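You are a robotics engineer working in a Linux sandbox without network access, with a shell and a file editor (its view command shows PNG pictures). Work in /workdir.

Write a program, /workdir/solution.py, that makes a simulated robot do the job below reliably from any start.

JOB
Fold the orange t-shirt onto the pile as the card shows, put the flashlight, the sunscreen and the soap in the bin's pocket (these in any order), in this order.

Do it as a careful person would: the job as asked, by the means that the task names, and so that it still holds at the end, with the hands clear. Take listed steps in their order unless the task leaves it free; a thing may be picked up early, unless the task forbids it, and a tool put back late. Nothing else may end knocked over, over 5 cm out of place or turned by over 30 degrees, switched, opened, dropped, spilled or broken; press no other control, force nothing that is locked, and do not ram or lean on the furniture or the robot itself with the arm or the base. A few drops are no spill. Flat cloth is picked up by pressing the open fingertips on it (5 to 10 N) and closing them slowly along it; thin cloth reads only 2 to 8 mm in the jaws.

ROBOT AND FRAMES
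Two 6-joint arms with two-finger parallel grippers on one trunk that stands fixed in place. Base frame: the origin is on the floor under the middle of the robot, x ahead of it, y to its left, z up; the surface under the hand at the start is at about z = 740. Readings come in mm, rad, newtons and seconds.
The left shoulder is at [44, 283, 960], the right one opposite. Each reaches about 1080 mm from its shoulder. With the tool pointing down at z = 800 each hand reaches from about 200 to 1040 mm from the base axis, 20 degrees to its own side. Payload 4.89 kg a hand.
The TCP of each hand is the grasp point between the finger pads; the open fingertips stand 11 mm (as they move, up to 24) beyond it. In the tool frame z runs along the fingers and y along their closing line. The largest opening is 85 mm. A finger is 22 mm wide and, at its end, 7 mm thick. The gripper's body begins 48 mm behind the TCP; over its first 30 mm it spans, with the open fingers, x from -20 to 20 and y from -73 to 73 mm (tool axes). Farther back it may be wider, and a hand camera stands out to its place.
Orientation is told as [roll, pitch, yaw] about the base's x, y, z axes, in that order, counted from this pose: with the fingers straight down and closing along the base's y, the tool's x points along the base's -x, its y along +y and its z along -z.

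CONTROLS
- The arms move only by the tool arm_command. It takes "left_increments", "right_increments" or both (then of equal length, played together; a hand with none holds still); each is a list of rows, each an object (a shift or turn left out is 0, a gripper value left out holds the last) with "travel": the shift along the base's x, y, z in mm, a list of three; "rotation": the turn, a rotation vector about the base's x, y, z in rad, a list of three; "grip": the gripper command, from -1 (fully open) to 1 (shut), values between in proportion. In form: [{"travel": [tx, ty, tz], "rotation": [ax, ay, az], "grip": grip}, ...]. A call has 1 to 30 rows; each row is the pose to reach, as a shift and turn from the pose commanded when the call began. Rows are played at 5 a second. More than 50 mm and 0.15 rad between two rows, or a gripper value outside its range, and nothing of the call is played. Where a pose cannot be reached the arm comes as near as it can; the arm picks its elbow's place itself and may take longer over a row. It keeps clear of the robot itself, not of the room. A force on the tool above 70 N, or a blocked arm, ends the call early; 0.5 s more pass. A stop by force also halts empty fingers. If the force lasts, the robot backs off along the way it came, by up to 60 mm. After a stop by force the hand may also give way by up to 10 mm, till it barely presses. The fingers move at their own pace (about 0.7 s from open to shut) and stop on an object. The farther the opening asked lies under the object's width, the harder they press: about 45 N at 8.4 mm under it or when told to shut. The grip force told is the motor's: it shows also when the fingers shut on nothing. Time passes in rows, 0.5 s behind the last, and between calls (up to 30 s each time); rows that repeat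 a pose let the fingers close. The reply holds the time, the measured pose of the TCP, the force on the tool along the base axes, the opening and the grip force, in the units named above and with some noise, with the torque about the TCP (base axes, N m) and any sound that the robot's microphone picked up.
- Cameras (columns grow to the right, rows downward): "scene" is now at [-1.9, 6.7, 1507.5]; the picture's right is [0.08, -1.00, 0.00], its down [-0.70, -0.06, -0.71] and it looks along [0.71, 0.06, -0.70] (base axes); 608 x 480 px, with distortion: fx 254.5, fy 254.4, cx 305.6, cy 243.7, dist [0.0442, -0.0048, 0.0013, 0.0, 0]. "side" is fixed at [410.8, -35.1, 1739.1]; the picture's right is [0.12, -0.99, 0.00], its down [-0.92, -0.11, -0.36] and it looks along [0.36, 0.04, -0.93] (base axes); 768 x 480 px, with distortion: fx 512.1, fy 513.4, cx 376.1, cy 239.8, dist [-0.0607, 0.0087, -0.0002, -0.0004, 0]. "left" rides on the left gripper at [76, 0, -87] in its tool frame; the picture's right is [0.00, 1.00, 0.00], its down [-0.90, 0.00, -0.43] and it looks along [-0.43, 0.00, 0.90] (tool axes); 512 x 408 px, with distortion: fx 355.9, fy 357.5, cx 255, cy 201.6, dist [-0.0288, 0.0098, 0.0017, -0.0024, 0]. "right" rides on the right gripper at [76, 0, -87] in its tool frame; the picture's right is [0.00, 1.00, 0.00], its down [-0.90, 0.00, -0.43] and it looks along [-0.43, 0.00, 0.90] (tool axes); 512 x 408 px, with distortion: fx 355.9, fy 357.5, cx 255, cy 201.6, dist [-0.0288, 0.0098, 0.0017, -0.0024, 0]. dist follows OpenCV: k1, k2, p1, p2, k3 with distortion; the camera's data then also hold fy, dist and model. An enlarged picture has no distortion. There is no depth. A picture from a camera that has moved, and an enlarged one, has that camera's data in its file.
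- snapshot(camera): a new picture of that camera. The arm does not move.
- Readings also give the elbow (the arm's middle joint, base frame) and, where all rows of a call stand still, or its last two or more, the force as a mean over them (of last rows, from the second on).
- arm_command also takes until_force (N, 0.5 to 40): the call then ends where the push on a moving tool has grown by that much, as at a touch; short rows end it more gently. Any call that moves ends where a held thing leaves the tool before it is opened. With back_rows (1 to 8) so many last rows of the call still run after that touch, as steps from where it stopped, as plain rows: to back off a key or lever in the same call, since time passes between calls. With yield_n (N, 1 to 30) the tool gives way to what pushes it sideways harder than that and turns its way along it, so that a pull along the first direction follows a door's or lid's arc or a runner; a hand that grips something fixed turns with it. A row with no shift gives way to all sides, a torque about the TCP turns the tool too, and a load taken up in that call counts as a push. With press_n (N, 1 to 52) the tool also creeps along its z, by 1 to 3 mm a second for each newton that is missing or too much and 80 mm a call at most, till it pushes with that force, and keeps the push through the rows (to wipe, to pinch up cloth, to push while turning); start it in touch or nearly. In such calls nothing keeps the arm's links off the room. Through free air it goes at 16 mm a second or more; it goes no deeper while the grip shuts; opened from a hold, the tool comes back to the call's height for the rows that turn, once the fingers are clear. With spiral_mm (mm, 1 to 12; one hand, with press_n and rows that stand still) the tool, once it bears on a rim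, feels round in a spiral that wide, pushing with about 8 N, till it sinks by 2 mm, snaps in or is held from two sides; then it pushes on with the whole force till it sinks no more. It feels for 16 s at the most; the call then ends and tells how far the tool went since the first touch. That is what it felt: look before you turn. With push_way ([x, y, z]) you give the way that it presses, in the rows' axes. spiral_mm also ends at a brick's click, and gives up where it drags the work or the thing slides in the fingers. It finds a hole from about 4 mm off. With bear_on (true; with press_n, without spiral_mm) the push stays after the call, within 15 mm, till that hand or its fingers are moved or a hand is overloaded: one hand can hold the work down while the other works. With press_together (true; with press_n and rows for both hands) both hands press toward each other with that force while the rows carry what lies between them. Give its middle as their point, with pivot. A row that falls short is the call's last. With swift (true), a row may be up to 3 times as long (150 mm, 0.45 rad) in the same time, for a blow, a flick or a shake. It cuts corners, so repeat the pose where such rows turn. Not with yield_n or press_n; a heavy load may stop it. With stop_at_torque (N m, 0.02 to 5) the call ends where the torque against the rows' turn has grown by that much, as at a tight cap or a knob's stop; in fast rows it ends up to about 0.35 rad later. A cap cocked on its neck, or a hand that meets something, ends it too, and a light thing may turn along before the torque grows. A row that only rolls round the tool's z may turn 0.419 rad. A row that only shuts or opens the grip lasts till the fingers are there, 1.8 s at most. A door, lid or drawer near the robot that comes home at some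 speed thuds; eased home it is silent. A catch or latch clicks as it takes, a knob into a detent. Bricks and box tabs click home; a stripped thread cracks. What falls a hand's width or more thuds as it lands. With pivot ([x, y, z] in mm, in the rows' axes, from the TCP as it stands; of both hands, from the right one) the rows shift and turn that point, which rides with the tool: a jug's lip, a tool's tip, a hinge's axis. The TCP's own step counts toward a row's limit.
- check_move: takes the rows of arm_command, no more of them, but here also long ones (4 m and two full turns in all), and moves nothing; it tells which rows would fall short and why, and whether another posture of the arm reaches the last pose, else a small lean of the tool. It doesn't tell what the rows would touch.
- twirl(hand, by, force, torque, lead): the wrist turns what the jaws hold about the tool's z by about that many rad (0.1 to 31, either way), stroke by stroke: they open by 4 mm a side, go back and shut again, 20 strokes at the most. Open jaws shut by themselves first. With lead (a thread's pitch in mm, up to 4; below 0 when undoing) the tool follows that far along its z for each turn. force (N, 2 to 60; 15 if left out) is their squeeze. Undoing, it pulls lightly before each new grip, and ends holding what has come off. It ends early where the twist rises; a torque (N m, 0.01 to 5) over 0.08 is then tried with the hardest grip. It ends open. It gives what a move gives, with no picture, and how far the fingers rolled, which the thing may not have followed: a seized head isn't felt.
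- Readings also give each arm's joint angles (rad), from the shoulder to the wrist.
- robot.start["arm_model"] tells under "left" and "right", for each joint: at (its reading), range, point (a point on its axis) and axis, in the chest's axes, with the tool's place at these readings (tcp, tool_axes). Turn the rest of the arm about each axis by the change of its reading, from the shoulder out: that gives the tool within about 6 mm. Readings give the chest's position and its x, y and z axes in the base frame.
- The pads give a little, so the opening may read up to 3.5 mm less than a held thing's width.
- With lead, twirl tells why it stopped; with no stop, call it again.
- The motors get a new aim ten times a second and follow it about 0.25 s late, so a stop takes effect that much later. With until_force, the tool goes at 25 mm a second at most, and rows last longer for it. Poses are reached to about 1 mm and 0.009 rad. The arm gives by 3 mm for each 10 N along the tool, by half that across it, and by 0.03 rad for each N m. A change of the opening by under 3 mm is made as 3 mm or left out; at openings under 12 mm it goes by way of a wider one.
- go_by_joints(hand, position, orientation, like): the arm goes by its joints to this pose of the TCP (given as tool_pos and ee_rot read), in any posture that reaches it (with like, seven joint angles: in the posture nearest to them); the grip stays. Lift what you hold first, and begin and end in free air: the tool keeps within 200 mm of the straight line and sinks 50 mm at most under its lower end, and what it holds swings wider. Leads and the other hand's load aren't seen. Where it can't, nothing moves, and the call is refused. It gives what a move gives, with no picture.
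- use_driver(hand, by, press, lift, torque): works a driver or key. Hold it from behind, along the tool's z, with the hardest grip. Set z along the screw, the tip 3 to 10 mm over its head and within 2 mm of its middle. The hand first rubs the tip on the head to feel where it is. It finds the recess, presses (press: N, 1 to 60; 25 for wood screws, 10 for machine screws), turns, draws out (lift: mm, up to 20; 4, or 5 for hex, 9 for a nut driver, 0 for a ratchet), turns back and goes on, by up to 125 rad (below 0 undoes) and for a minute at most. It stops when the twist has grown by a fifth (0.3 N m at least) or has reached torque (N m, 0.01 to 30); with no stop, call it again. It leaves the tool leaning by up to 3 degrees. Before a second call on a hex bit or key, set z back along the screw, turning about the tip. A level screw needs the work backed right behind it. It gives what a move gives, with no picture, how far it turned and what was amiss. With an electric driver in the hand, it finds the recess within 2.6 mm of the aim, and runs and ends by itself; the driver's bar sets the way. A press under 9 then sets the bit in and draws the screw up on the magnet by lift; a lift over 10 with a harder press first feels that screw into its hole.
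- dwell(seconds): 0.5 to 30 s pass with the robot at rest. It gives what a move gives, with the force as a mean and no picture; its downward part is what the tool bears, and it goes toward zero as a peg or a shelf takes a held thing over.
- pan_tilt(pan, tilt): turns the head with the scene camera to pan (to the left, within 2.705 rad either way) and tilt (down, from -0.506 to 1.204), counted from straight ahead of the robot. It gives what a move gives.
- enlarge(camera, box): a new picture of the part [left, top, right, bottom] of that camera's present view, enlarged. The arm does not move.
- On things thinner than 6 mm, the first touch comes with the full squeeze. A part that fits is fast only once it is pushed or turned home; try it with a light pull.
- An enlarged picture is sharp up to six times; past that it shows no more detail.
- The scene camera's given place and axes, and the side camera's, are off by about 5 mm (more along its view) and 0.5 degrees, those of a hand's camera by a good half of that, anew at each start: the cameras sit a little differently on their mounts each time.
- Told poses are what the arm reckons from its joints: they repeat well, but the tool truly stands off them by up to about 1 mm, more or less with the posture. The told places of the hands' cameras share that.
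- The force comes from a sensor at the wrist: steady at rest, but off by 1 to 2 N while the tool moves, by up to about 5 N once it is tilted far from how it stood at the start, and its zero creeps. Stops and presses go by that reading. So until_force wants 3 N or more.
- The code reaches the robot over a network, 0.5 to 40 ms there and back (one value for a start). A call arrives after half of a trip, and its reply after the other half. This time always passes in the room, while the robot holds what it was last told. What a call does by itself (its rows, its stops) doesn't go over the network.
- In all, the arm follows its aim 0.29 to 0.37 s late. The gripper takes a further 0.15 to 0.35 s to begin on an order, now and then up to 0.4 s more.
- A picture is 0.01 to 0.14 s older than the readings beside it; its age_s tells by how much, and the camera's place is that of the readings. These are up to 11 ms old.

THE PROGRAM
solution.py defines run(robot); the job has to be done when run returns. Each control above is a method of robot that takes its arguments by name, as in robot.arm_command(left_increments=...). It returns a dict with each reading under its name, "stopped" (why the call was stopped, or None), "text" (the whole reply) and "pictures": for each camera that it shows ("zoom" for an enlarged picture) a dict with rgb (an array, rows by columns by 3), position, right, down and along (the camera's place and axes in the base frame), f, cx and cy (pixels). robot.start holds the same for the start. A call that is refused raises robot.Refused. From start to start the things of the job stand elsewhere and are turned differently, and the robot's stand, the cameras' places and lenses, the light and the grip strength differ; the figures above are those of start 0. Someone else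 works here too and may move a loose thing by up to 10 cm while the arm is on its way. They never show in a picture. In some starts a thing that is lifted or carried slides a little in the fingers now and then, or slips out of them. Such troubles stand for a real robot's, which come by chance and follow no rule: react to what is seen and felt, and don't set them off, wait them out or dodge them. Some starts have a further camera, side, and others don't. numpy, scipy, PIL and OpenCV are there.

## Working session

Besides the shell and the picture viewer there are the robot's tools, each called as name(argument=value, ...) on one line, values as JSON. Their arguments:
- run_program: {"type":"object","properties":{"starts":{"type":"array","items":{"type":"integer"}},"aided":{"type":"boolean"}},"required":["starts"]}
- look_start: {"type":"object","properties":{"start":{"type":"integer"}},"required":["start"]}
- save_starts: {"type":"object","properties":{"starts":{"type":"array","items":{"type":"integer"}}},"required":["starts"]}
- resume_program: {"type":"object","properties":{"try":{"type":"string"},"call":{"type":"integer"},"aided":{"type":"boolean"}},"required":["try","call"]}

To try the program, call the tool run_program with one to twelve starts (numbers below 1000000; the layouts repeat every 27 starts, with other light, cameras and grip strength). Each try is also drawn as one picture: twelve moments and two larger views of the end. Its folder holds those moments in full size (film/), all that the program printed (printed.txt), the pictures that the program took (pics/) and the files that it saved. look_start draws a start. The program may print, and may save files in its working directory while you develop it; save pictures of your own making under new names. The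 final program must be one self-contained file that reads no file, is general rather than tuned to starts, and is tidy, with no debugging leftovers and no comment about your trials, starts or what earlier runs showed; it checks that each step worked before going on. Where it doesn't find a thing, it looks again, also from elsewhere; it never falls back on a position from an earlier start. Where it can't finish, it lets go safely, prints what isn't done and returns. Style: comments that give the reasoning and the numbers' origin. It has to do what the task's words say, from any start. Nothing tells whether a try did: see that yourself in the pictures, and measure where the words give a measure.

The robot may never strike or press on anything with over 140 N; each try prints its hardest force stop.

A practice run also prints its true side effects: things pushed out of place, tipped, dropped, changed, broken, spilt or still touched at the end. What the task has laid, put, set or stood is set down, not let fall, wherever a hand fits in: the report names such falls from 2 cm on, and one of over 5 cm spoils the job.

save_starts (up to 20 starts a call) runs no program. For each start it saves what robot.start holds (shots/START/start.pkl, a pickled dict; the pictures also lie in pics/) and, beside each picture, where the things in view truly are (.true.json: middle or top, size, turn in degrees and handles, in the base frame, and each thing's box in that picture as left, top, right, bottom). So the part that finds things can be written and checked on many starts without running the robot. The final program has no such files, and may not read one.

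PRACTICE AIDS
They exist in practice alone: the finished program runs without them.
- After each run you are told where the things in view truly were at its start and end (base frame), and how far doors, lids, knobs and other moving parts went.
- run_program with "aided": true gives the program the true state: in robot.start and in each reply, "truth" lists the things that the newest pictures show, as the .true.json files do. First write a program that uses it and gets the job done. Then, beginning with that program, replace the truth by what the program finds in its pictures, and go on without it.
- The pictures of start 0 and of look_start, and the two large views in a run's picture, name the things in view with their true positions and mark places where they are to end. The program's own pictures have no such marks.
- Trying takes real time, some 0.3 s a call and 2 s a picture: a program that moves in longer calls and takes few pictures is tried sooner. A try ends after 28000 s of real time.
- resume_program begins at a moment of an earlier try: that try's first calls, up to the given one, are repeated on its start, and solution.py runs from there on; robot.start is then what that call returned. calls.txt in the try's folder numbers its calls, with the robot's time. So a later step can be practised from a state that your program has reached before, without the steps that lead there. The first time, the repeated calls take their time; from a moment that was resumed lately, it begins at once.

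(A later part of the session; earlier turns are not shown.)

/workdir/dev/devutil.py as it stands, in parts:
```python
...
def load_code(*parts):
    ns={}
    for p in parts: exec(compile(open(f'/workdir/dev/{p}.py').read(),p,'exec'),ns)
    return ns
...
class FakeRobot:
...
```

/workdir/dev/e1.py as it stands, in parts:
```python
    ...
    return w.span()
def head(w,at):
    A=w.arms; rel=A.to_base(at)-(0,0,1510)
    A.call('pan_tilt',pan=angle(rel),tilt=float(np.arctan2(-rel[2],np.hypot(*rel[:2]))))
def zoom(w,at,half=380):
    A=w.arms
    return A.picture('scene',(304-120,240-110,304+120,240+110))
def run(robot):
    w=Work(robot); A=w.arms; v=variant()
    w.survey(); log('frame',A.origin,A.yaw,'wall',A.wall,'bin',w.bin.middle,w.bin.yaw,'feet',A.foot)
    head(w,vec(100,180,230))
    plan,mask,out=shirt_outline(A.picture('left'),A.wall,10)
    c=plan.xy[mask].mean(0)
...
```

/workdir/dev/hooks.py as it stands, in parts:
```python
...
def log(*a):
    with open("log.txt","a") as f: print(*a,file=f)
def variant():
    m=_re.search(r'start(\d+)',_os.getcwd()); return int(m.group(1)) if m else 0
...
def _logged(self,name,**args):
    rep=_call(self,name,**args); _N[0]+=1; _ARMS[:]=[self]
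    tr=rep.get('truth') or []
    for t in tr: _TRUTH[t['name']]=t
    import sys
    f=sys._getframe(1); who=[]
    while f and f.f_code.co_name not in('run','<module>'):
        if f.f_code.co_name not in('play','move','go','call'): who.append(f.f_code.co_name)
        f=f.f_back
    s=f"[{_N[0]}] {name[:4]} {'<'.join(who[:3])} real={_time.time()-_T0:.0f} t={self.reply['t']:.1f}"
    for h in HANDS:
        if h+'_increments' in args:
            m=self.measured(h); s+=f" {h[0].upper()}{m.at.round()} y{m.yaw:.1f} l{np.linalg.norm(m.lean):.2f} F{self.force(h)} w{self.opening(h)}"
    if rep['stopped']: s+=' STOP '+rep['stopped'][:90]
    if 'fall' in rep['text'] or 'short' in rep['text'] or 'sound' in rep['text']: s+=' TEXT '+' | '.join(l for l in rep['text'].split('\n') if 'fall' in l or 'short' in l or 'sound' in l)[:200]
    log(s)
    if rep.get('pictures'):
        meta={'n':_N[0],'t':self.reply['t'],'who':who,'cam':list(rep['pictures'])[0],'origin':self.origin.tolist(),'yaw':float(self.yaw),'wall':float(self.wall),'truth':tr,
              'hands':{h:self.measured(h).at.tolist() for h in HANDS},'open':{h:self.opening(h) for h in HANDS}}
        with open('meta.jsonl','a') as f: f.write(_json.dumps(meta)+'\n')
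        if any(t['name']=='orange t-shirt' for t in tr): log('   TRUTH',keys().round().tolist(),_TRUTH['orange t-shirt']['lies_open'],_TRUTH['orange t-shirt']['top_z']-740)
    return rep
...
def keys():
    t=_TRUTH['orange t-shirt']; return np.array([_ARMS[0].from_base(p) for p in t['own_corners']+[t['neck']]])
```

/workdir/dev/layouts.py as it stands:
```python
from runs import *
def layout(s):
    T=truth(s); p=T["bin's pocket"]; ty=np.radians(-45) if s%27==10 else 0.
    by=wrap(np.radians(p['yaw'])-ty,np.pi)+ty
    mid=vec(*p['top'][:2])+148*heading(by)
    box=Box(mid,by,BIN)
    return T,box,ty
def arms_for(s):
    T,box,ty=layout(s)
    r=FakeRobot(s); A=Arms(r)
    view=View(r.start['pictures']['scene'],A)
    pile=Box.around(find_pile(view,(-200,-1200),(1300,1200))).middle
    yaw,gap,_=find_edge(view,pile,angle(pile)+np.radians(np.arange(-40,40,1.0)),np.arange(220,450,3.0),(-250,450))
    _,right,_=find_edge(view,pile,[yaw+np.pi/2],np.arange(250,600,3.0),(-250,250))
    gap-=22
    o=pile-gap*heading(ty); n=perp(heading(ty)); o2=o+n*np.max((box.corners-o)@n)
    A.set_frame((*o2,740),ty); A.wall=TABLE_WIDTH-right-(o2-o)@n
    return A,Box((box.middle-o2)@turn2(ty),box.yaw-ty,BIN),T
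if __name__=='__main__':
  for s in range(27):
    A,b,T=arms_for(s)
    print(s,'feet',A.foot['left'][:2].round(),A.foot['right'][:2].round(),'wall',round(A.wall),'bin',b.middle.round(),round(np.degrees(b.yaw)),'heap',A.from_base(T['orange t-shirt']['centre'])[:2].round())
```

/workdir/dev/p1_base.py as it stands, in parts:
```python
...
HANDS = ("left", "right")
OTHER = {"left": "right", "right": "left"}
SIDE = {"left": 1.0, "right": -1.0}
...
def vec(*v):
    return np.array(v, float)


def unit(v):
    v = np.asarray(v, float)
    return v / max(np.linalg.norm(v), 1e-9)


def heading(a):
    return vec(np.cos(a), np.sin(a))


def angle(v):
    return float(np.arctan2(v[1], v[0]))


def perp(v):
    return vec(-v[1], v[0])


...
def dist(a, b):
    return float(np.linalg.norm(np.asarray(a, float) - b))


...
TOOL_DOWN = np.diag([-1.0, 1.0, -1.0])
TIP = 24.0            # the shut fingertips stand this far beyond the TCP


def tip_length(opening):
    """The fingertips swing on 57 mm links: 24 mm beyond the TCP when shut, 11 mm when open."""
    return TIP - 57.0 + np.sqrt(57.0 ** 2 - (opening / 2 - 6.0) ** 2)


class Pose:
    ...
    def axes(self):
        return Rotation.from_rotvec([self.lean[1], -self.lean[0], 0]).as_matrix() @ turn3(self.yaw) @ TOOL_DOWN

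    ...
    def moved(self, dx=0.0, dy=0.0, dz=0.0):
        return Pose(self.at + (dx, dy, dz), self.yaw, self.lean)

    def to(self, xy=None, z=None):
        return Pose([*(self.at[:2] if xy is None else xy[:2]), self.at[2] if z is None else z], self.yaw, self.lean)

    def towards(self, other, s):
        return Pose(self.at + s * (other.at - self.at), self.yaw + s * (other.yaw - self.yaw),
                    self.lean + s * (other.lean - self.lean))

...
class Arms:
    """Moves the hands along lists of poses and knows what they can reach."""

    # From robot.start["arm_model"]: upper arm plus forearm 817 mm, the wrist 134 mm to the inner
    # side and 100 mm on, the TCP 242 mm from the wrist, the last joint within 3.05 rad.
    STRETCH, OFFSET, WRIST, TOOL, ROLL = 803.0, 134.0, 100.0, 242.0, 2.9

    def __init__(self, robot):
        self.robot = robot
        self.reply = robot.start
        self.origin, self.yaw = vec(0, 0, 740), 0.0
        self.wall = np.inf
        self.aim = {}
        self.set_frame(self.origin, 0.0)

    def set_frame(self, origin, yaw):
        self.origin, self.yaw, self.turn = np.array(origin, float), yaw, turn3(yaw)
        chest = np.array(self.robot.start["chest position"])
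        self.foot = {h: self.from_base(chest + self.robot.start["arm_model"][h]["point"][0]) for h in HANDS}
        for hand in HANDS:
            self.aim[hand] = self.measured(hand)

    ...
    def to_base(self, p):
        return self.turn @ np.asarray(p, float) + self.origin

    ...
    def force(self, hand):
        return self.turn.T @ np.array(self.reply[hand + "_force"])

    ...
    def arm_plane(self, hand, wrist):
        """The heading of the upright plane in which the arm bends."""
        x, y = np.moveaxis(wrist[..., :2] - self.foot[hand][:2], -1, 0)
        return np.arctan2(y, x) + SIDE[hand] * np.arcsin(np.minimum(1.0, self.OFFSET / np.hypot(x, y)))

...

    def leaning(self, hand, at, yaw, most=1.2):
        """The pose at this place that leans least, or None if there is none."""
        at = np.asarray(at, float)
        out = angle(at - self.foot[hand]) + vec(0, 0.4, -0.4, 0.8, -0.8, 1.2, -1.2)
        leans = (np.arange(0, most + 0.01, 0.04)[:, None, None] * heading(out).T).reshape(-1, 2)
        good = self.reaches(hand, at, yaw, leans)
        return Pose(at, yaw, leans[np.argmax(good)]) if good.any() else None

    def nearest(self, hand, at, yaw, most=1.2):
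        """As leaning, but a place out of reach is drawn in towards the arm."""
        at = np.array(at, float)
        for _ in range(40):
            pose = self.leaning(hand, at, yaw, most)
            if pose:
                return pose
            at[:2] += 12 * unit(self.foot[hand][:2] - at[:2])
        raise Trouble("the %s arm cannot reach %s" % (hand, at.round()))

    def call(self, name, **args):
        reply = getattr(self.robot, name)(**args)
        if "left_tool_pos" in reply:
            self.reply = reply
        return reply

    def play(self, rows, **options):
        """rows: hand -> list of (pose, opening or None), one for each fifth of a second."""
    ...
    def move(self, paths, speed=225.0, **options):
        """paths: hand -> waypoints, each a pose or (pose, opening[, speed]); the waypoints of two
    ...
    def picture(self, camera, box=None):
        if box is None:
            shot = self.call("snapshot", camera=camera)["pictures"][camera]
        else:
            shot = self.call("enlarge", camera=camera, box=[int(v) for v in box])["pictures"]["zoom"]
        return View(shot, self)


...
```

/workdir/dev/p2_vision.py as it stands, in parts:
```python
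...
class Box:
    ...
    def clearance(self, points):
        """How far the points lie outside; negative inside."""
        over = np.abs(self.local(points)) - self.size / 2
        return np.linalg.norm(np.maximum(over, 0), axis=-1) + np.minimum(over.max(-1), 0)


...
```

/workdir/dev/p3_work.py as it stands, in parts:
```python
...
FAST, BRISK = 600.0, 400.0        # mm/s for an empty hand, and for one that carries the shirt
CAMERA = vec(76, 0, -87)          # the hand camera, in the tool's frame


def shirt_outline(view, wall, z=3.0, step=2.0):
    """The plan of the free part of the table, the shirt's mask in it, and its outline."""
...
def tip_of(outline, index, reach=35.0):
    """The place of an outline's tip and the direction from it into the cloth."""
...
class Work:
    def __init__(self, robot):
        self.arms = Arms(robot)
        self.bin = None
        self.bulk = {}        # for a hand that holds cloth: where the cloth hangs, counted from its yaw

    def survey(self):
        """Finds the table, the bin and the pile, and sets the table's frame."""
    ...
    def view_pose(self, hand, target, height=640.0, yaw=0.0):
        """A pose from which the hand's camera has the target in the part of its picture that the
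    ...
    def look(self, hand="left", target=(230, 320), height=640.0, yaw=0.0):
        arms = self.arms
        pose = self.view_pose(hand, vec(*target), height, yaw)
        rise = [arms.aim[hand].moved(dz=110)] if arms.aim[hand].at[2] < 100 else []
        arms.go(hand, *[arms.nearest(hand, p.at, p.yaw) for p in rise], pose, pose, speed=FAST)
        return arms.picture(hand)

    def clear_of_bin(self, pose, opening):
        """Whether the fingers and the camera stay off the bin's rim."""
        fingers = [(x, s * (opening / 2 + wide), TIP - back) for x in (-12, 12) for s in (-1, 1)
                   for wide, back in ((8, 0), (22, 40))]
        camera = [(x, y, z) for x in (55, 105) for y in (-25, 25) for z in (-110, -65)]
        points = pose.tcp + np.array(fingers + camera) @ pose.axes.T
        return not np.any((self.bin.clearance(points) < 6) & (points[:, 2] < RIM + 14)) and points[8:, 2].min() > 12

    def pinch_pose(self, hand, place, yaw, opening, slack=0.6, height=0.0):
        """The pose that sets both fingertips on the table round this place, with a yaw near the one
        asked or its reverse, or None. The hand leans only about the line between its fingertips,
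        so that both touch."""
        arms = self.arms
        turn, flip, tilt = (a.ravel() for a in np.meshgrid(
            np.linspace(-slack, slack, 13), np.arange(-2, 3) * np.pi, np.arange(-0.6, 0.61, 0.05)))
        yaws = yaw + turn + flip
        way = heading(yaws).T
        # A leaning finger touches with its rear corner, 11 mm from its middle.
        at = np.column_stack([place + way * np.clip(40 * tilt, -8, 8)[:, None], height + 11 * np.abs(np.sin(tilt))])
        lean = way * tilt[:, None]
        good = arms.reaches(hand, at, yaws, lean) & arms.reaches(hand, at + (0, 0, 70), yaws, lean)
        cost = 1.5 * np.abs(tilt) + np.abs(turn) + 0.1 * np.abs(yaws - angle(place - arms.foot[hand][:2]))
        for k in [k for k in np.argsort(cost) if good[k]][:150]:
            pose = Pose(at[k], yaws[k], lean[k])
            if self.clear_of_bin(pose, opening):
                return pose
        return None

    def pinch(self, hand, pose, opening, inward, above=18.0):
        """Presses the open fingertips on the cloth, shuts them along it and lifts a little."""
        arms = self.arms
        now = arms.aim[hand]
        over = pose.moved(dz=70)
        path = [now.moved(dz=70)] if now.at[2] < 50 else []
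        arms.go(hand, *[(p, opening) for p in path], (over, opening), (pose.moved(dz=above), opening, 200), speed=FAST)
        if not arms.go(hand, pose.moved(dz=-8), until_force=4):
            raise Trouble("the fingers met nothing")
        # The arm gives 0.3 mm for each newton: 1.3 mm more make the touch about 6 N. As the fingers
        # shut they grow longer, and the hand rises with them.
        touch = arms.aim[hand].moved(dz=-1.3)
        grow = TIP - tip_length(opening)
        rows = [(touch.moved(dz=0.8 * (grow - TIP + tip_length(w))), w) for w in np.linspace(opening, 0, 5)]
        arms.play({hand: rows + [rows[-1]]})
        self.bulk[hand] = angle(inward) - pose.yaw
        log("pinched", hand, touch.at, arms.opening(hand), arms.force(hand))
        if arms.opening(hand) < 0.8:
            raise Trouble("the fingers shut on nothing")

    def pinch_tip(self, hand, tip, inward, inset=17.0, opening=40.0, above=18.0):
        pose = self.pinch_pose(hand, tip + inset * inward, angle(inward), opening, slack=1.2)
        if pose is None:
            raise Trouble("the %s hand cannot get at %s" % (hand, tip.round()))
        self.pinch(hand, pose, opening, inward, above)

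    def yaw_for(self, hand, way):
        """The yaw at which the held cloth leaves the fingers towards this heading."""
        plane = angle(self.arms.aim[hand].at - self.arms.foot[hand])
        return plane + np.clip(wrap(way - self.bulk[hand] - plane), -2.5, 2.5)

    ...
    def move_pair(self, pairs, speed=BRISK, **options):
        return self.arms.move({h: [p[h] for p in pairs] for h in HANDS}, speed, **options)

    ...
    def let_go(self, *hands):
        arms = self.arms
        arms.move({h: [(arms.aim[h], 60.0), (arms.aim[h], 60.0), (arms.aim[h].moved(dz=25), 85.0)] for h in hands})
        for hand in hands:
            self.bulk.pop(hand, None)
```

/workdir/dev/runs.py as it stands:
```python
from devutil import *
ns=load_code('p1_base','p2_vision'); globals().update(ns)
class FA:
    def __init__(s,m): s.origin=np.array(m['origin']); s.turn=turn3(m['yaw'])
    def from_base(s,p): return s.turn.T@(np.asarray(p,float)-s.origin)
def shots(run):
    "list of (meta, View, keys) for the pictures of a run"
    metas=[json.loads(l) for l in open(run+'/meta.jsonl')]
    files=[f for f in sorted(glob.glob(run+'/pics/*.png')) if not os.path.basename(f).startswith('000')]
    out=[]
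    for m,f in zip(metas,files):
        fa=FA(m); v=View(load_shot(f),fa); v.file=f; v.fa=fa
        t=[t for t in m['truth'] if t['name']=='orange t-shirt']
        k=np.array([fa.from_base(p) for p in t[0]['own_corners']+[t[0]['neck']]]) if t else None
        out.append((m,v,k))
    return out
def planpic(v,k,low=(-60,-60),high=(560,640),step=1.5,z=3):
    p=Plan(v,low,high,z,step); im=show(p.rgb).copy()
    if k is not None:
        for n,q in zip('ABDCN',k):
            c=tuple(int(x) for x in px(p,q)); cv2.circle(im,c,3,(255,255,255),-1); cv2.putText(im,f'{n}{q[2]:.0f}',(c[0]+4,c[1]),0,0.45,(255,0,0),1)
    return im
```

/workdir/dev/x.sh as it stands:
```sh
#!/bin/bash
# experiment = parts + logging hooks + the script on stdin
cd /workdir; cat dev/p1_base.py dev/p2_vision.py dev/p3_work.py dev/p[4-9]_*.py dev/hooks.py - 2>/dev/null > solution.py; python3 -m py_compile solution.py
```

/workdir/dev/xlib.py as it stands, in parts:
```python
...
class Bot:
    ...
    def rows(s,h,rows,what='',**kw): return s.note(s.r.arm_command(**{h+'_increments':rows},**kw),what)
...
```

```bash
cd /workdir; python3 - <<'E'
p='dev/p1_base.py'; s=open(p).read()
s=s.replace('''    def leaning(self, hand, at, yaw, most=1.2):
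        """The pose at this place that leans least, or None if there is none."""
        at = np.asarray(at, float)
        out = angle(at - self.foot[hand]) + vec(0, 0.4, -0.4, 0.8, -0.8, 1.2, -1.2)
        leans = (np.arange(0, most + 0.01, 0.04)[:, None, None] * heading(out).T).reshape(-1, 2)
''','''    def balls(self, hand, pose):
        """The arm as a chain of balls: their middles and radii, with the room that the robot's own
        check leaves between its arms."""
        along, foot = pose.axes[:, 2], self.foot[hand]
        wrist = pose.tcp - self.TOOL * along
        across = vec(*perp(heading(self.arm_plane(hand, wrist))), 0)
        inner = -SIDE[hand] * self.OFFSET * across
        bend = wrist - self.WRIST * unit(np.cross(along, across))
        end = bend - inner
        span = dist(end, foot)
        part = (self.UPPER ** 2 - self.FOREARM ** 2 + span ** 2) / (2 * span)
        elbow = foot + part * unit(end - foot) + np.sqrt(max(self.UPPER ** 2 - part ** 2, 0)) * np.cross(unit(end - foot), across)
        links = ((foot + inner, elbow + inner, 85), (elbow + inner, elbow, 85), (elbow, end, 68), (end, bend, 62),
                 (bend, wrist, 62), (wrist, pose.tcp - 60 * along, 60), (pose.tcp - 60 * along, pose.at, 30),
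                 (pose.tcp - 87 * along, pose.tcp + pose.axes @ CAMERA, 40))
        return (np.concatenate([np.linspace(a, b, 9) for a, b, _ in links]), np.repeat([r for _, _, r in links], 9))

    def room(self, hand, pose, other=None):
        """The gap between this arm and the other one, which stands where it is unless told."""
        (a, ra), (b, rb) = self.balls(hand, pose), self.balls(OTHER[hand], other or self.aim[OTHER[hand]])
        return (np.linalg.norm(a[:, None] - b, axis=-1) - ra[:, None] - rb).min()

    def leaning(self, hand, at, yaw, most=1.2, least=0.0):
        """The pose at this place that leans least, or None if there is none."""
        at = np.asarray(at, float)
        out = angle(at - self.foot[hand]) + vec(0, 0.4, -0.4, 0.8, -0.8, 1.2, -1.2)
        leans = (np.arange(least, most + 0.01, 0.04)[:, None, None] * heading(out).T).reshape(-1, 2)
''')
s=s.replace('''    def nearest(self, hand, at, yaw, most=1.2):''','''    def nearest(self, hand, at, yaw, most=1.2, least=0.0):''').replace('pose = self.leaning(hand, at, yaw, most)','pose = self.leaning(hand, at, yaw, most, least)')
s=s.replace('''    STRETCH, OFFSET, WRIST, TOOL, ROLL = 803.0, 134.0, 100.0, 242.0, 2.9
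''','''    UPPER, FOREARM, OFFSET, WRIST, TOOL, ROLL = 425.0, 392.0, 134.0, 100.0, 242.0, 2.9
    STRETCH = 803.0
''')
s=s.replace('''TIP = 24.0            # the shut fingertips stand this far beyond the TCP
''','''TIP = 24.0                        # the shut fingertips stand this far beyond the TCP
CAMERA = vec(76, 0, -87)          # the hand camera, in the tool's frame
''')
open(p,'w').write(s)
p='dev/p3_work.py'; s=open(p).read()
s=s.replace('''CAMERA = vec(76, 0, -87)          # the hand camera, in the tool's frame
''','')
s=s.replace("np.arange(-0.6, 0.61, 0.05)","np.arange(-0.8, 0.81, 0.05)")
s=s.replace("if self.clear_of_bin(pose, opening):","if self.clear_of_bin(pose, opening) and min(arms.room(hand, pose), arms.room(hand, pose.moved(dz=70))) > 0:")
s=s.replace('''        rows = [(touch.moved(dz=0.8 * (grow - TIP + tip_length(w))), w) for w in np.linspace(opening, 0, 5)]
        arms.play({hand: rows + [rows[-1]]})
''','''        widths = np.linspace(opening, 0, self.steps + 1)[1:]
        arms.play({hand: [(touch.moved(dz=0.8 * (grow - TIP + tip_length(w))), w) for w in widths]})
''')
s=s.replace("        self.bin = None\n","        self.bin = None\n        self.steps = 1\n")
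s=s.replace("above=18.0","above=12.0")
s=s.replace("arms.move({h: [(arms.aim[h], 60.0), (arms.aim[h], 60.0), (arms.aim[h].moved(dz=25), 85.0)] for h in hands})","arms.move({h: [(arms.aim[h], 50.0), (arms.aim[h].moved(dz=25), 85.0)] for h in hands})")
open(p,'w').write(s)
p='dev/hooks.py'; s=open(p).read()
s=s.replace("' STOP '+rep['stopped'][:90]","' STOP '+('touch' if 'as much as was asked' in rep['stopped'] else rep['stopped'][:150])")
s=s.replace("s+=' TEXT '+' | '.join(l for l","s+=' TEXT '+' | '.join(l.replace('hand out of reach, approached as far as the arm can','') for l")
s+='''
def head(w,at):
    A=w.arms; rel=A.to_base(at)-(0,0,1510)
    A.call('pan_tilt',pan=angle(rel),tilt=float(np.arctan2(-rel[2],np.hypot(*rel[:2]))))
def zoom(w):
    return w.arms.picture('scene',(304-130,240-120,304+130,240+120))
def run(robot):
    import traceback
    try: main(robot)
    except Exception: log(traceback.format_exc()[-700:])
'''
open(p,'w').write(s)
E
cat > dev/e3.py <<'E'

def both(w,x,y,z,span,most=1.45,least=0.):
    A=w.arms
    r=A.leaning('right',(x,y,z),w.yaw_for('right',np.pi/2),most,least)
    l=A.leaning('left',(x,y+span,z),w.yaw_for('left',-np.pi/2),most)
    return {'left':l,'right':r} if r and l else None
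def farthest(w,y,z,span,most,top=440):
    for x in range(top,-100,-10):
        if both(w,x,y,z,span,most): return x
def near_both(w,x,y,z,span,most=1.45,least=0.):
    while not both(w,x,y,z,span,most,least): x+=-10 if x>0 else 10
    return both(w,x,y,z,span,most,least)
def lift(w):
    A=w.arms
    return {h:A.nearest(h,A.aim[h].at+(0,0,90),A.aim[h].yaw,least=np.linalg.norm(A.aim[h].lean)) for h in HANDS}
def main(robot):
    w=Work(robot); A=w.arms; v=variant()
    kind,drag,w.steps={0:(0,0,1),1:(0,1,3),4:(1,0,1),5:(2,1,1),2:(1,1,3),3:(2,0,1),7:(0,1,1),8:(1,0,3),9:(2,1,1),13:(2,0,3),14:(1,1,1),17:(0,0,1)}[v]
    w.survey(); log('frame',A.origin,A.yaw,'wall',A.wall,'bin',w.bin.middle,w.bin.yaw,'variant',kind,drag,w.steps)
    head(w,vec(100,180,230))
    plan,mask,out=shirt_outline(A.picture('left'),A.wall,10)
    c=plan.xy[mask].mean(0)
    score=np.linalg.norm(out-c,axis=1)-0.3*np.maximum(out[:,0]-330,0)-np.maximum(70-w.bin.clearance(out),0)
    w.pinch_tip('left',*tip_of(out,int(np.argmax(score))),above=30)
    now=A.aim['left']; land=vec(40,40); d=unit(vec(0.45,0.9))
    yaw=w.yaw_for('left',angle(-d))
    path=[A.nearest('left',(*(land+s*d),z),yaw,0.9) for s,z in ((0,490),(0,490),(40,450),(170,330),(310,200),(440,60))]
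    A.go('left',(A.nearest('left',(*(0.7*now.at[:2]+0.3*land),300),now.yaw),0.),*path,speed=BRISK)
    view=w.look('right',(120,110),430,0.6)
    plan,mask,out=shirt_outline(view,A.wall)
    k=int(np.argmax(np.linalg.norm(out-path[-1].at[:2],axis=1))); tip,inw=tip_of(out,k)
    log('tip',tip,'len',dist(tip,path[-1].at[:2]),'to keys',np.linalg.norm(keys()[:,:2]-tip,axis=1))
    w.pinch_tip('right',tip,inw)
    s=w.span()+10; x0=farthest(w,40,280,s,1.3,290)
    up=near_both(w,100,20,340,s)
    w.move_pair([lift(w),up,up]); zoom(w)
    w.move_pair([near_both(w,x0,40,290,s),near_both(w,x0-40,40,220,s),near_both(w,x0-150,40,120,s),near_both(w,max(x0-270,10),40,35,s,least=0.45)],300)
    w.let_go('left'); held=A.aim['left'].at[:2]
    plan,mask,out=shirt_outline(w.look(),A.wall)
    a=A.aim['right'].at[:2]
    k=int(np.argmax((out-a)@unit(vec(1,-0.9)))); tip,inw=tip_of(out,k)
    dd=np.linalg.norm(keys()[:,:2]-tip,axis=1); log('B tip',tip,'from A',dist(tip,a),'to keys',dd)
    if dd[:2].min()>25:
        K=keys()[:2,:2]; B=K[np.argmax(np.linalg.norm(K-a,axis=1))]; tip,inw=tip_of(out,int(np.argmin(np.linalg.norm(out-B,axis=1))))
    w.pinch_tip('left',tip,inw)
    p=near_both(w,70,70,470,205,least=0.3)
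    w.move_pair([lift(w),p])
    A.go('left',p['left'].moved(dy=90),until_force=3.5); s=w.span()-7; log('span',w.span()); zoom(w)
    Y=100
    if kind==0:
        x0=farthest(w,Y,410,s,1.45); log('x0',x0)
        w.move_pair([near_both(w,x0,Y,440,s)]*3+[near_both(w,x0-b,Y,z,s) for b,z in ((30,390),(130,300),(250,200),(340,100),(410,20))],225)
    else:
        x0=farthest(w,Y,330,s,1.2)-30; log('x0',x0)
        def at(x,z,l):
            p=near_both(w,x,Y,z,s,least=max(l,0.)); return p
        f=at(x0,350,1.2); b=at(x0-230,450,0.5)
        mid=lambda t,z:{h:b[h].towards(f[h],t).to(z=z) for h in HANDS}
        fwd=[mid(.3,450),mid(.72,420),f,at(x0,275,1.1),at(x0-10,205,1.0)]
        if kind==1:
            w.move_pair([b]*6,225); seq=fwd
        else:
            w.move_pair([mid(.7,450)]*6,225); seq=[mid(.3,450),mid(0,450)]+fwd
        t0=A.reply['t']
        A.play({h:[(p[h],None) for p in seq] for h in HANDS},swift=True); log('swing rows',len(seq),'took',A.reply['t']-t0-0.5)
        zoom(w); n=keys()[4]; xe=min(n[0]-430,20)
        w.move_pair([near_both(w,xe+70,Y,100,s),near_both(w,xe,Y,20,s)],225)
    w.let_go(*HANDS)
    A.move({'right':[A.aim['right'].moved(dz=100),A.nearest('right',(60,-300,400),0.)],'left':[A.aim['left'].moved(dz=100),w.view_pose('left',vec(230,260))]},FAST)
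    A.picture('left')
    K=keys(); n=K[4,:2]; ax=unit(n-K[:2,:2].mean(0))
    if n[0]<420:
        go=vec(450-n[0],20)
        if drag==0:
            w.pinch('left',w.pinch_pose('left',n-28*ax,angle(ax),40.),40.,-ax)
            a=A.aim['left']; A.go('left',a.moved(dz=6),A.nearest('left',a.at+(*go,6),a.yaw),speed=120); w.let_go('left')
        else:
            p=w.pinch_pose('left',n-22*ax,angle(ax),85.,slack=0.1,height=-13); e=A.nearest('left',p.at+(*go,0),p.yaw); p.lean=e.lean
            A.go('left',(p.moved(dz=70),85.),(p.moved(dz=14),85.,200),speed=FAST); A.go('left',p.moved(dz=-10),until_force=4)
            a=A.aim['left'].moved(dz=-1); A.go('left',a,a.moved(*go),speed=120); log('pressed',A.force('left')); A.go('left',A.aim['left'].moved(dz=30))
        w.look(target=(230,260))
E
dev/x.sh < dev/e3.py; cd dev; python3 - <<'E'
from layouts import *
ns=load_code('p1_base','p2_vision','p3_work'); ns['log']=print
exec(open('e3.py').read(),ns)
for s in (0,5,13,14,17,26):
    A,b,T=arms_for(s); w=ns['Work'](FakeRobot(s)); w.arms.set_frame(A.origin,A.yaw); w.arms.wall=A.wall; w.bin=b; A=w.arms
    land=vec(40,40); d=unit(vec(.45,.9))
    path=[A.nearest('left',(*(land+t*d),z),-2.,0.9) for t,z in ((0,490),(40,450),(170,330),(310,200),(440,60))]
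    park=w.view_pose('right',(250,-230),520)
    A.aim['left']=path[-1]; vp=w.view_pose('right',vec(120,110),430,0.6)
    pp=w.pinch_pose('right',vec(70,90),1.1,40.,1.2)
    print(s,'lay room',[round(A.room('left',p,park)) for p in path],path[-1].at,'view',round(A.room('right',vp)),vp.at,'pinch',pp and (round(A.room('right',pp)),pp.yaw,pp.lean))
    A.aim['right']=pp; w.bulk={'left':0.,'right':0.}
    x0=ns['farthest'](w,40,280,430,1.3,290); e=ns['near_both'](w,max(x0-270,10),40,35,430,least=.45); A.aim['right']=e['right']
    pb=w.pinch_pose('left',vec(230,140),2.3,40.,1.2); lv=w.view_pose('left',vec(230,320))
    print('   x0',x0,'view',round(A.room('left',lv)),'B',pb and round(A.room('left',pb)),end=' ')
    p=ns['near_both'](w,70,70,470,205,least=.3); print('hold',round(A.room('left',p['left'],p['right'])),end=' ')
    x0=ns['farthest'](w,100,410,235,1.45); print('x0',x0,[round(A.room('left',*ns['near_both'](w,x0-b,100,z,235).values())) for b,z in ((30,390),(130,300),(250,200),(340,100),(410,20))],'swing x0',ns['farthest'](w,100,330,235,1.2)-30)
E
```

```text
0 lay room [156, 188, 295, 382, 397] [236.8 433.5  60. ] view 133 [ 27.8  46.9 330.7] pinch (204, 1.1, array([0., 0.]))
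   x0 290 view 254 B 109 hold 117 x0 300 [159, 147, 107, 84, 76] swing x0 280
5 lay room [153, 187, 300, 403, 406] [236.8 433.5  60. ] view 229 [ 48.1  60.8 325.4] pinch (212, 1.1, array([0., 0.]))
   x0 290 view 308 B 125 hold 102 x0 420 [156, 138, 110, 110, 110] swing x0 400
13 lay room [156, 188, 291, 365, 378] [236.8 433.5  60. ] view 114 [  5.8  31.9 336.3] pinch (196, 1.1, array([0.1, 0.1]))
   x0 290 view 237 B 106 hold 123 x0 260 [160, 148, 106, 73, 63] swing x0 250
14 lay room [199, 230, 323, 371, 398] [236.8 433.5  60. ] view 86 [-18.3  15.4 342.3] pinch (189, 1.1, array([0.2, 0.3]))
   x0 290 view 212 B 101 hold 132 x0 210 [160, 152, 102, 55, 17] swing x0 190
17 lay room [156, 188, 290, 363, 377] [236.8 433.5  60. ] view 112 [  5.8  31.9 336.3] pinch (195, 1.1, array([0.1, 0.1]))
   x0 290 view 234 B 106 hold 123 x0 270 [160, 150, 106, 73, 63] swing x0 250
26 lay room [156, 188, 300, 394, 402] [236.8 433.5  60. ] view 189 [ 27.8  46.9 330.7] pinch (155, 1.1, array([0., 0.]))
   x0 290 view 287 B 117 hold 109 x0 310 [159, 141, 111, 103, 101] swing x0 290
```

run_program(starts=[0,1,2,3,4,5,7,8,9,13,14,17], aided=true)

```text
start 0: the program ran to its end; ended at 81 s after 37 calls; force stops 0; side effects: none; picture: runs/008_start0/film.png
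truly, at the start (base frame, mm): orange t-shirt middle [921.0, 360.0, 766.0], its own corners (two of the hem, then the upper outer ends) [[939.0, 356.0, 741.0], [899.0, 409.0, 741.0], [873.0, 443.0, 745.0], [995.0, 295.0, 741.0]], the middle of its top edge [908.0, 475.0, 741.0], 24% lying open; flashlight middle [763.0, -334.0, 755.0], turned -36.0 degrees; bin's pocket top [674.0, 46.0, 744.0], turned 170.0 degrees; sunscreen middle [883.0, -295.0, 787.0], turned -111.0 degrees; soap middle [758.0, -204.0, 754.0], turned -84.0 degrees
truly, at the end (base frame, mm): orange t-shirt middle [789.0, 438.0, 747.0], its own corners (two of the hem, then the upper outer ends) [[563.0, 364.0, 742.0], [578.0, 549.0, 752.0], [929.0, 567.0, 762.0], [850.0, 392.0, 741.0]], the middle of its top edge [1010.0, 429.0, 742.0], 71% lying open; flashlight middle [763.0, -334.0, 755.0], turned -36.0 degrees; bin's pocket top [674.0, 46.0, 744.0], turned 170.0 degrees; sunscreen middle [883.0, -295.0, 787.0], turned -111.0 degrees; soap middle [758.0, -204.0, 754.0], turned -84.0 degrees

start 1: the program ran to its end; ended at 79 s after 36 calls; force stops 0; side effects: none; picture: runs/008_start1/film.png
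truly, at the start (base frame, mm): orange t-shirt middle [932.0, 203.0, 766.0], its own corners (two of the hem, then the upper outer ends) [[947.0, 192.0, 741.0], [929.0, 256.0, 741.0], [917.0, 296.0, 745.0], [977.0, 115.0, 741.0]], the middle of its top edge [961.0, 314.0, 741.0], 23% lying open; flashlight middle [922.0, -415.0, 755.0], turned 94.0 degrees; bin's pocket top [701.0, -131.0, 744.0], turned -177.0 degrees; sunscreen middle [907.0, -311.0, 787.0], turned -160.0 degrees; soap middle [736.0, -391.0, 754.0], turned -66.0 degrees; camp bin middle [849.0, -123.0, 758.0], turned -87.0 degrees; folded green t-shirt middle [902.0, -123.0, 775.0], turned -86.0 degrees; folded green t-shirt middle [903.0, -117.0, 754.0], turned -88.0 degrees
truly, at the end (base frame, mm): orange t-shirt middle [861.0, 268.0, 746.0], its own corners (two of the hem, then the upper outer ends) [[624.0, 130.0, 744.0], [657.0, 404.0, 748.0], [993.0, 477.0, 745.0], [887.0, 219.0, 741.0]], the middle of its top edge [1059.0, 236.0, 742.0], 76% lying open; flashlight middle [922.0, -415.0, 755.0], turned 94.0 degrees; bin's pocket top [701.0, -131.0, 744.0], turned -177.0 degrees; sunscreen middle [907.0, -311.0, 787.0], turned -160.0 degrees; soap middle [736.0, -391.0, 754.0], turned -66.0 degrees

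start 2: the program ran to its end; ended at 71 s after 37 calls; force stops 0; side effects: camp tee on the floor; picture: runs/008_start2/film.png
truly, at the start (base frame, mm): orange t-shirt middle [939.0, 279.0, 766.0], its own corners (two of the hem, then the upper outer ends) [[957.0, 277.0, 741.0], [912.0, 326.0, 741.0], [883.0, 356.0, 745.0], [1018.0, 221.0, 741.0]], the middle of its top edge [914.0, 392.0, 741.0], 24% lying open; flashlight middle [948.0, -303.0, 755.0], turned 61.0 degrees; bin's pocket top [724.0, -33.0, 744.0], turned 168.0 degrees; sunscreen middle [867.0, -358.0, 787.0], turned 44.0 degrees; soap middle [736.0, -376.0, 754.0], turned -57.0 degrees
truly, at the end (base frame, mm): orange t-shirt middle [413.0, 407.0, 14.0], its own corners (two of the hem, then the upper outer ends) [[567.0, 490.0, 2.0], [515.0, 611.0, 7.0], [344.0, 539.0, 1.0], [318.0, 296.0, 2.0]], the middle of its top edge [361.0, 327.0, 2.0], 42% lying open; flashlight middle [948.0, -303.0, 755.0], turned 61.0 degrees; bin's pocket top [724.0, -33.0, 744.0], turned 168.0 degrees; sunscreen middle [867.0, -358.0, 787.0], turned 44.0 degrees; soap middle [736.0, -376.0, 754.0], turned -57.0 degrees

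start 3: the program ran to its end; ended at 61 s after 33 calls; force stops 0; side effects: camp tee on the floor; picture: runs/008_start3/film.png
truly, at the start (base frame, mm): orange t-shirt middle [866.0, 328.0, 766.0], its own corners (two of the hem, then the upper outer ends) [[885.0, 325.0, 741.0], [840.0, 374.0, 741.0], [812.0, 405.0, 745.0], [946.0, 269.0, 741.0]], the middle of its top edge [843.0, 440.0, 741.0], 24% lying open; flashlight middle [803.0, -352.0, 755.0], turned -154.0 degrees; bin's pocket top [758.0, -52.0, 744.0], turned -174.0 degrees; sunscreen middle [719.0, -332.0, 787.0], turned 68.0 degrees; soap middle [850.0, -259.0, 754.0], turned 90.0 degrees
truly, at the end (base frame, mm): orange t-shirt middle [371.0, 314.0, 14.0], its own corners (two of the hem, then the upper outer ends) [[542.0, 143.0, 8.0], [475.0, 391.0, 27.0], [265.0, 519.0, 5.0], [250.0, 287.0, 1.0]], the middle of its top edge [313.0, 281.0, 2.0], 48% lying open; flashlight middle [803.0, -352.0, 755.0], turned -154.0 degrees; bin's pocket top [758.0, -52.0, 744.0], turned -174.0 degrees; sunscreen middle [719.0, -332.0, 787.0], turned 68.0 degrees; soap middle [850.0, -259.0, 754.0], turned 90.0 degrees

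start 4: the program ran to its end; ended at 71 s after 35 calls; force stops 0; side effects: camp tee on the floor; picture: runs/008_start4/film.png
truly, at the start (base frame, mm): orange t-shirt middle [914.0, 257.0, 766.0], its own corners (two of the hem, then the upper outer ends) [[931.0, 249.0, 741.0], [902.0, 309.0, 741.0], [883.0, 347.0, 745.0], [974.0, 179.0, 741.0]], the middle of its top edge [923.0, 372.0, 741.0], 24% lying open; flashlight middle [942.0, -351.0, 755.0], turned 13.0 degrees; bin's pocket top [646.0, -109.0, 744.0], turned 179.0 degrees; sunscreen middle [734.0, -287.0, 787.0], turned -159.0 degrees; soap middle [717.0, -439.0, 754.0], turned 118.0 degrees
truly, at the end (base frame, mm): orange t-shirt middle [574.0, 217.0, 9.0], its own corners (two of the hem, then the upper outer ends) [[745.0, 288.0, 2.0], [642.0, 406.0, 22.0], [331.0, 242.0, 8.0], [635.0, 48.0, 9.0]], the middle of its top edge [455.0, 114.0, 2.0], 65% lying open; flashlight middle [942.0, -351.0, 755.0], turned 13.0 degrees; bin's pocket top [646.0, -109.0, 744.0], turned 179.0 degrees; sunscreen middle [734.0, -287.0, 787.0], turned -159.0 degrees; soap middle [717.0, -439.0, 754.0], turned 118.0 degrees; camp bin middle [793.0, -111.0, 758.0], turned -91.0 degrees; folded green t-shirt middle [845.0, -113.0, 754.0], turned -92.0 degrees; folded green t-shirt middle [846.0, -115.0, 775.0], turned -90.0 degrees

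start 5: the program ran to its end; ended at 80 s after 39 calls; force stops 1, the hardest at 70 N; side effects: camp tee on the floor; picture: runs/008_start5/film.png
truly, at the start (base frame, mm): orange t-shirt middle [874.0, 290.0, 766.0], its own corners (two of the hem, then the upper outer ends) [[893.0, 289.0, 741.0], [843.0, 334.0, 741.0], [811.0, 362.0, 745.0], [959.0, 240.0, 741.0]], the middle of its top edge [839.0, 400.0, 741.0], 24% lying open; flashlight middle [634.0, -335.0, 755.0], turned -159.0 degrees; bin's pocket top [691.0, -151.0, 744.0], turned -176.0 degrees; sunscreen middle [819.0, -326.0, 787.0], turned 97.0 degrees; soap middle [738.0, -379.0, 754.0], turned 107.0 degrees
truly, at the end (base frame, mm): orange t-shirt middle [584.0, 221.0, 15.0], its own corners (two of the hem, then the upper outer ends) [[672.0, 156.0, 1.0], [635.0, 409.0, 2.0], [502.0, 369.0, 1.0], [622.0, 191.0, 51.0]], the middle of its top edge [466.0, 124.0, 2.0], 44% lying open; flashlight middle [634.0, -335.0, 755.0], turned -159.0 degrees; bin's pocket top [691.0, -151.0, 744.0], turned -176.0 degrees; sunscreen middle [819.0, -326.0, 787.0], turned 97.0 degrees; soap middle [738.0, -379.0, 754.0], turned 107.0 degrees

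start 7: the program ran to its end; ended at 67 s after 36 calls; force stops 1, the hardest at 70 N; side effects: camp tee on the floor; picture: runs/008_start7/film.png
truly, at the start (base frame, mm): orange t-shirt middle [930.0, 312.0, 766.0], its own corners (two of the hem, then the upper outer ends) [[947.0, 304.0, 741.0], [918.0, 364.0, 741.0], [899.0, 402.0, 745.0], [990.0, 234.0, 741.0]], the middle of its top edge [938.0, 427.0, 741.0], 24% lying open; flashlight middle [897.0, -264.0, 755.0], turned 71.0 degrees; bin's pocket top [725.0, 51.0, 744.0], turned 172.0 degrees; sunscreen middle [938.0, -358.0, 787.0], turned -134.0 degrees; soap middle [778.0, -239.0, 754.0], turned 99.0 degrees
truly, at the end (base frame, mm): orange t-shirt middle [656.0, 371.0, 7.0], its own corners (two of the hem, then the upper outer ends) [[856.0, 443.0, 2.0], [773.0, 561.0, 12.0], [428.0, 468.0, 5.0], [714.0, 153.0, 10.0]], the middle of its top edge [518.0, 275.0, 2.0], 76% lying open; flashlight middle [897.0, -264.0, 755.0], turned 71.0 degrees; bin's pocket top [725.0, 51.0, 744.0], turned 172.0 degrees; sunscreen middle [938.0, -358.0, 787.0], turned -134.0 degrees; soap middle [778.0, -239.0, 754.0], turned 99.0 degrees

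start 8: the program ran to its end; ended at 78 s after 35 calls; force stops 0; side effects: camp tee on the floor; picture: runs/008_start8/film.png
truly, at the start (base frame, mm): orange t-shirt middle [885.0, 403.0, 766.0], its own corners (two of the hem, then the upper outer ends) [[904.0, 402.0, 741.0], [855.0, 447.0, 741.0], [823.0, 476.0, 745.0], [969.0, 352.0, 741.0]], the middle of its top edge [852.0, 513.0, 741.0], 24% lying open; flashlight middle [946.0, -243.0, 755.0], turned -180.0 degrees; bin's pocket top [679.0, -4.0, 744.0], turned -167.0 degrees; sunscreen middle [626.0, -225.0, 787.0], turned -163.0 degrees; soap middle [750.0, -221.0, 754.0], turned 92.0 degrees
truly, at the end (base frame, mm): orange t-shirt middle [302.0, 350.0, 24.0], its own corners (two of the hem, then the upper outer ends) [[423.0, 185.0, 4.0], [293.0, 409.0, 67.0], [255.0, 532.0, 1.0], [280.0, 367.0, 36.0]], the middle of its top edge [246.0, 335.0, 2.0], 28% lying open; flashlight middle [946.0, -243.0, 755.0], turned -180.0 degrees; bin's pocket top [679.0, -4.0, 744.0], turned -167.0 degrees; sunscreen middle [626.0, -225.0, 787.0], turned -163.0 degrees; soap middle [750.0, -221.0, 754.0], turned 92.0 degrees

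start 9: the program ran to its end; ended at 74 s after 40 calls; force stops 0; side effects: camp tee on the floor; picture: runs/008_start9/film.png
truly, at the start (base frame, mm): orange t-shirt middle [812.0, 377.0, 766.0], its own corners (two of the hem, then the upper outer ends) [[831.0, 379.0, 741.0], [776.0, 417.0, 741.0], [741.0, 440.0, 745.0], [903.0, 338.0, 741.0]], the middle of its top edge [764.0, 482.0, 741.0], 24% lying open; flashlight middle [846.0, -229.0, 755.0], turned 100.0 degrees; bin's pocket top [670.0, -20.0, 744.0], turned -171.0 degrees; sunscreen middle [658.0, -257.0, 787.0], turned 42.0 degrees; soap middle [713.0, -342.0, 754.0], turned 109.0 degrees
truly, at the end (base frame, mm): orange t-shirt middle [323.0, 415.0, 18.0], its own corners (two of the hem, then the upper outer ends) [[398.0, 306.0, 2.0], [432.0, 527.0, 27.0], [335.0, 617.0, 3.0], [233.0, 224.0, 6.0]], the middle of its top edge [272.0, 420.0, 2.0], 36% lying open; flashlight middle [846.0, -229.0, 755.0], turned 100.0 degrees; bin's pocket top [670.0, -20.0, 744.0], turned -171.0 degrees; sunscreen middle [658.0, -257.0, 787.0], turned 42.0 degrees; soap middle [713.0, -342.0, 754.0], turned 109.0 degrees

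start 13: the program ran to its end; ended at 81 s after 35 calls; force stops 0; side effects: camp tee on the floor; picture: runs/008_start13/film.png
truly, at the start (base frame, mm): orange t-shirt middle [912.0, 389.0, 766.0], its own corners (two of the hem, then the upper outer ends) [[929.0, 382.0, 741.0], [898.0, 441.0, 741.0], [877.0, 478.0, 745.0], [975.0, 313.0, 741.0]], the middle of its top edge [916.0, 504.0, 741.0], 24% lying open; flashlight middle [872.0, -213.0, 755.0], turned -107.0 degrees; bin's pocket top [662.0, 42.0, 744.0], turned -172.0 degrees; sunscreen middle [642.0, -298.0, 787.0], turned -52.0 degrees; soap middle [693.0, -187.0, 754.0], turned 94.0 degrees; camp bin middle [808.0, 62.0, 758.0], turned -82.0 degrees
truly, at the end (base frame, mm): orange t-shirt middle [274.0, 500.0, 14.0], its own corners (two of the hem, then the upper outer ends) [[428.0, 449.0, 3.0], [390.0, 635.0, 10.0], [258.0, 648.0, 1.0], [157.0, 353.0, 9.0]], the middle of its top edge [213.0, 516.0, 2.0], 44% lying open; flashlight middle [872.0, -213.0, 755.0], turned -107.0 degrees; bin's pocket top [662.0, 42.0, 744.0], turned -172.0 degrees; sunscreen middle [642.0, -298.0, 787.0], turned -52.0 degrees; soap middle [693.0, -187.0, 754.0], turned 94.0 degrees

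start 14: the program ran to its end; ended at 76 s after 39 calls; force stops 1, the hardest at 76 N; side effects: camp tee on the floor; picture: runs/008_start14/film.png
truly, at the start (base frame, mm): orange t-shirt middle [872.0, 489.0, 766.0], its own corners (two of the hem, then the upper outer ends) [[890.0, 482.0, 741.0], [857.0, 541.0, 741.0], [836.0, 577.0, 745.0], [936.0, 414.0, 741.0]], the middle of its top edge [875.0, 604.0, 741.0], 24% lying open; flashlight middle [890.0, -156.0, 755.0], turned -85.0 degrees; bin's pocket top [672.0, 139.0, 744.0], turned 167.0 degrees; sunscreen middle [761.0, -177.0, 787.0], turned -80.0 degrees; soap middle [659.0, -124.0, 754.0], turned -62.0 degrees
truly, at the end (base frame, mm): orange t-shirt middle [401.0, 603.0, 15.0], its own corners (two of the hem, then the upper outer ends) [[287.0, 547.0, 2.0], [268.0, 728.0, 12.0], [519.0, 759.0, 5.0], [354.0, 441.0, 1.0]], the middle of its top edge [445.0, 636.0, 2.0], 41% lying open; flashlight middle [890.0, -156.0, 755.0], turned -85.0 degrees; bin's pocket top [672.0, 139.0, 744.0], turned 167.0 degrees; sunscreen middle [761.0, -177.0, 787.0], turned -80.0 degrees; soap middle [659.0, -124.0, 754.0], turned -62.0 degrees

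start 17: the program ran to its end; ended at 68 s after 32 calls; force stops 0; side effects: camp tee on the floor; picture: runs/008_start17/film.png
truly, at the start (base frame, mm): orange t-shirt middle [813.0, 389.0, 766.0], its own corners (two of the hem, then the upper outer ends) [[832.0, 386.0, 741.0], [786.0, 435.0, 741.0], [756.0, 465.0, 745.0], [894.0, 332.0, 741.0]], the middle of its top edge [787.0, 501.0, 741.0], 24% lying open; flashlight middle [887.0, -221.0, 755.0], turned -5.0 degrees; bin's pocket top [675.0, 78.0, 744.0], turned -178.0 degrees; sunscreen middle [715.0, -335.0, 787.0], turned 34.0 degrees; soap middle [718.0, -214.0, 754.0], turned 179.0 degrees; camp bin middle [823.0, 83.0, 758.0], turned -88.0 degrees; folded green t-shirt middle [876.0, 81.0, 775.0], turned -87.0 degrees
truly, at the end (base frame, mm): orange t-shirt middle [585.0, 457.0, 11.0], its own corners (two of the hem, then the upper outer ends) [[724.0, 373.0, 2.0], [717.0, 634.0, 3.0], [472.0, 584.0, 1.0], [603.0, 275.0, 15.0]], the middle of its top edge [428.0, 389.0, 2.0], 58% lying open; flashlight middle [887.0, -221.0, 755.0], turned -5.0 degrees; bin's pocket top [675.0, 78.0, 744.0], turned -178.0 degrees; sunscreen middle [715.0, -335.0, 787.0], turned 34.0 degrees; soap middle [718.0, -214.0, 754.0], turned 179.0 degrees
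```

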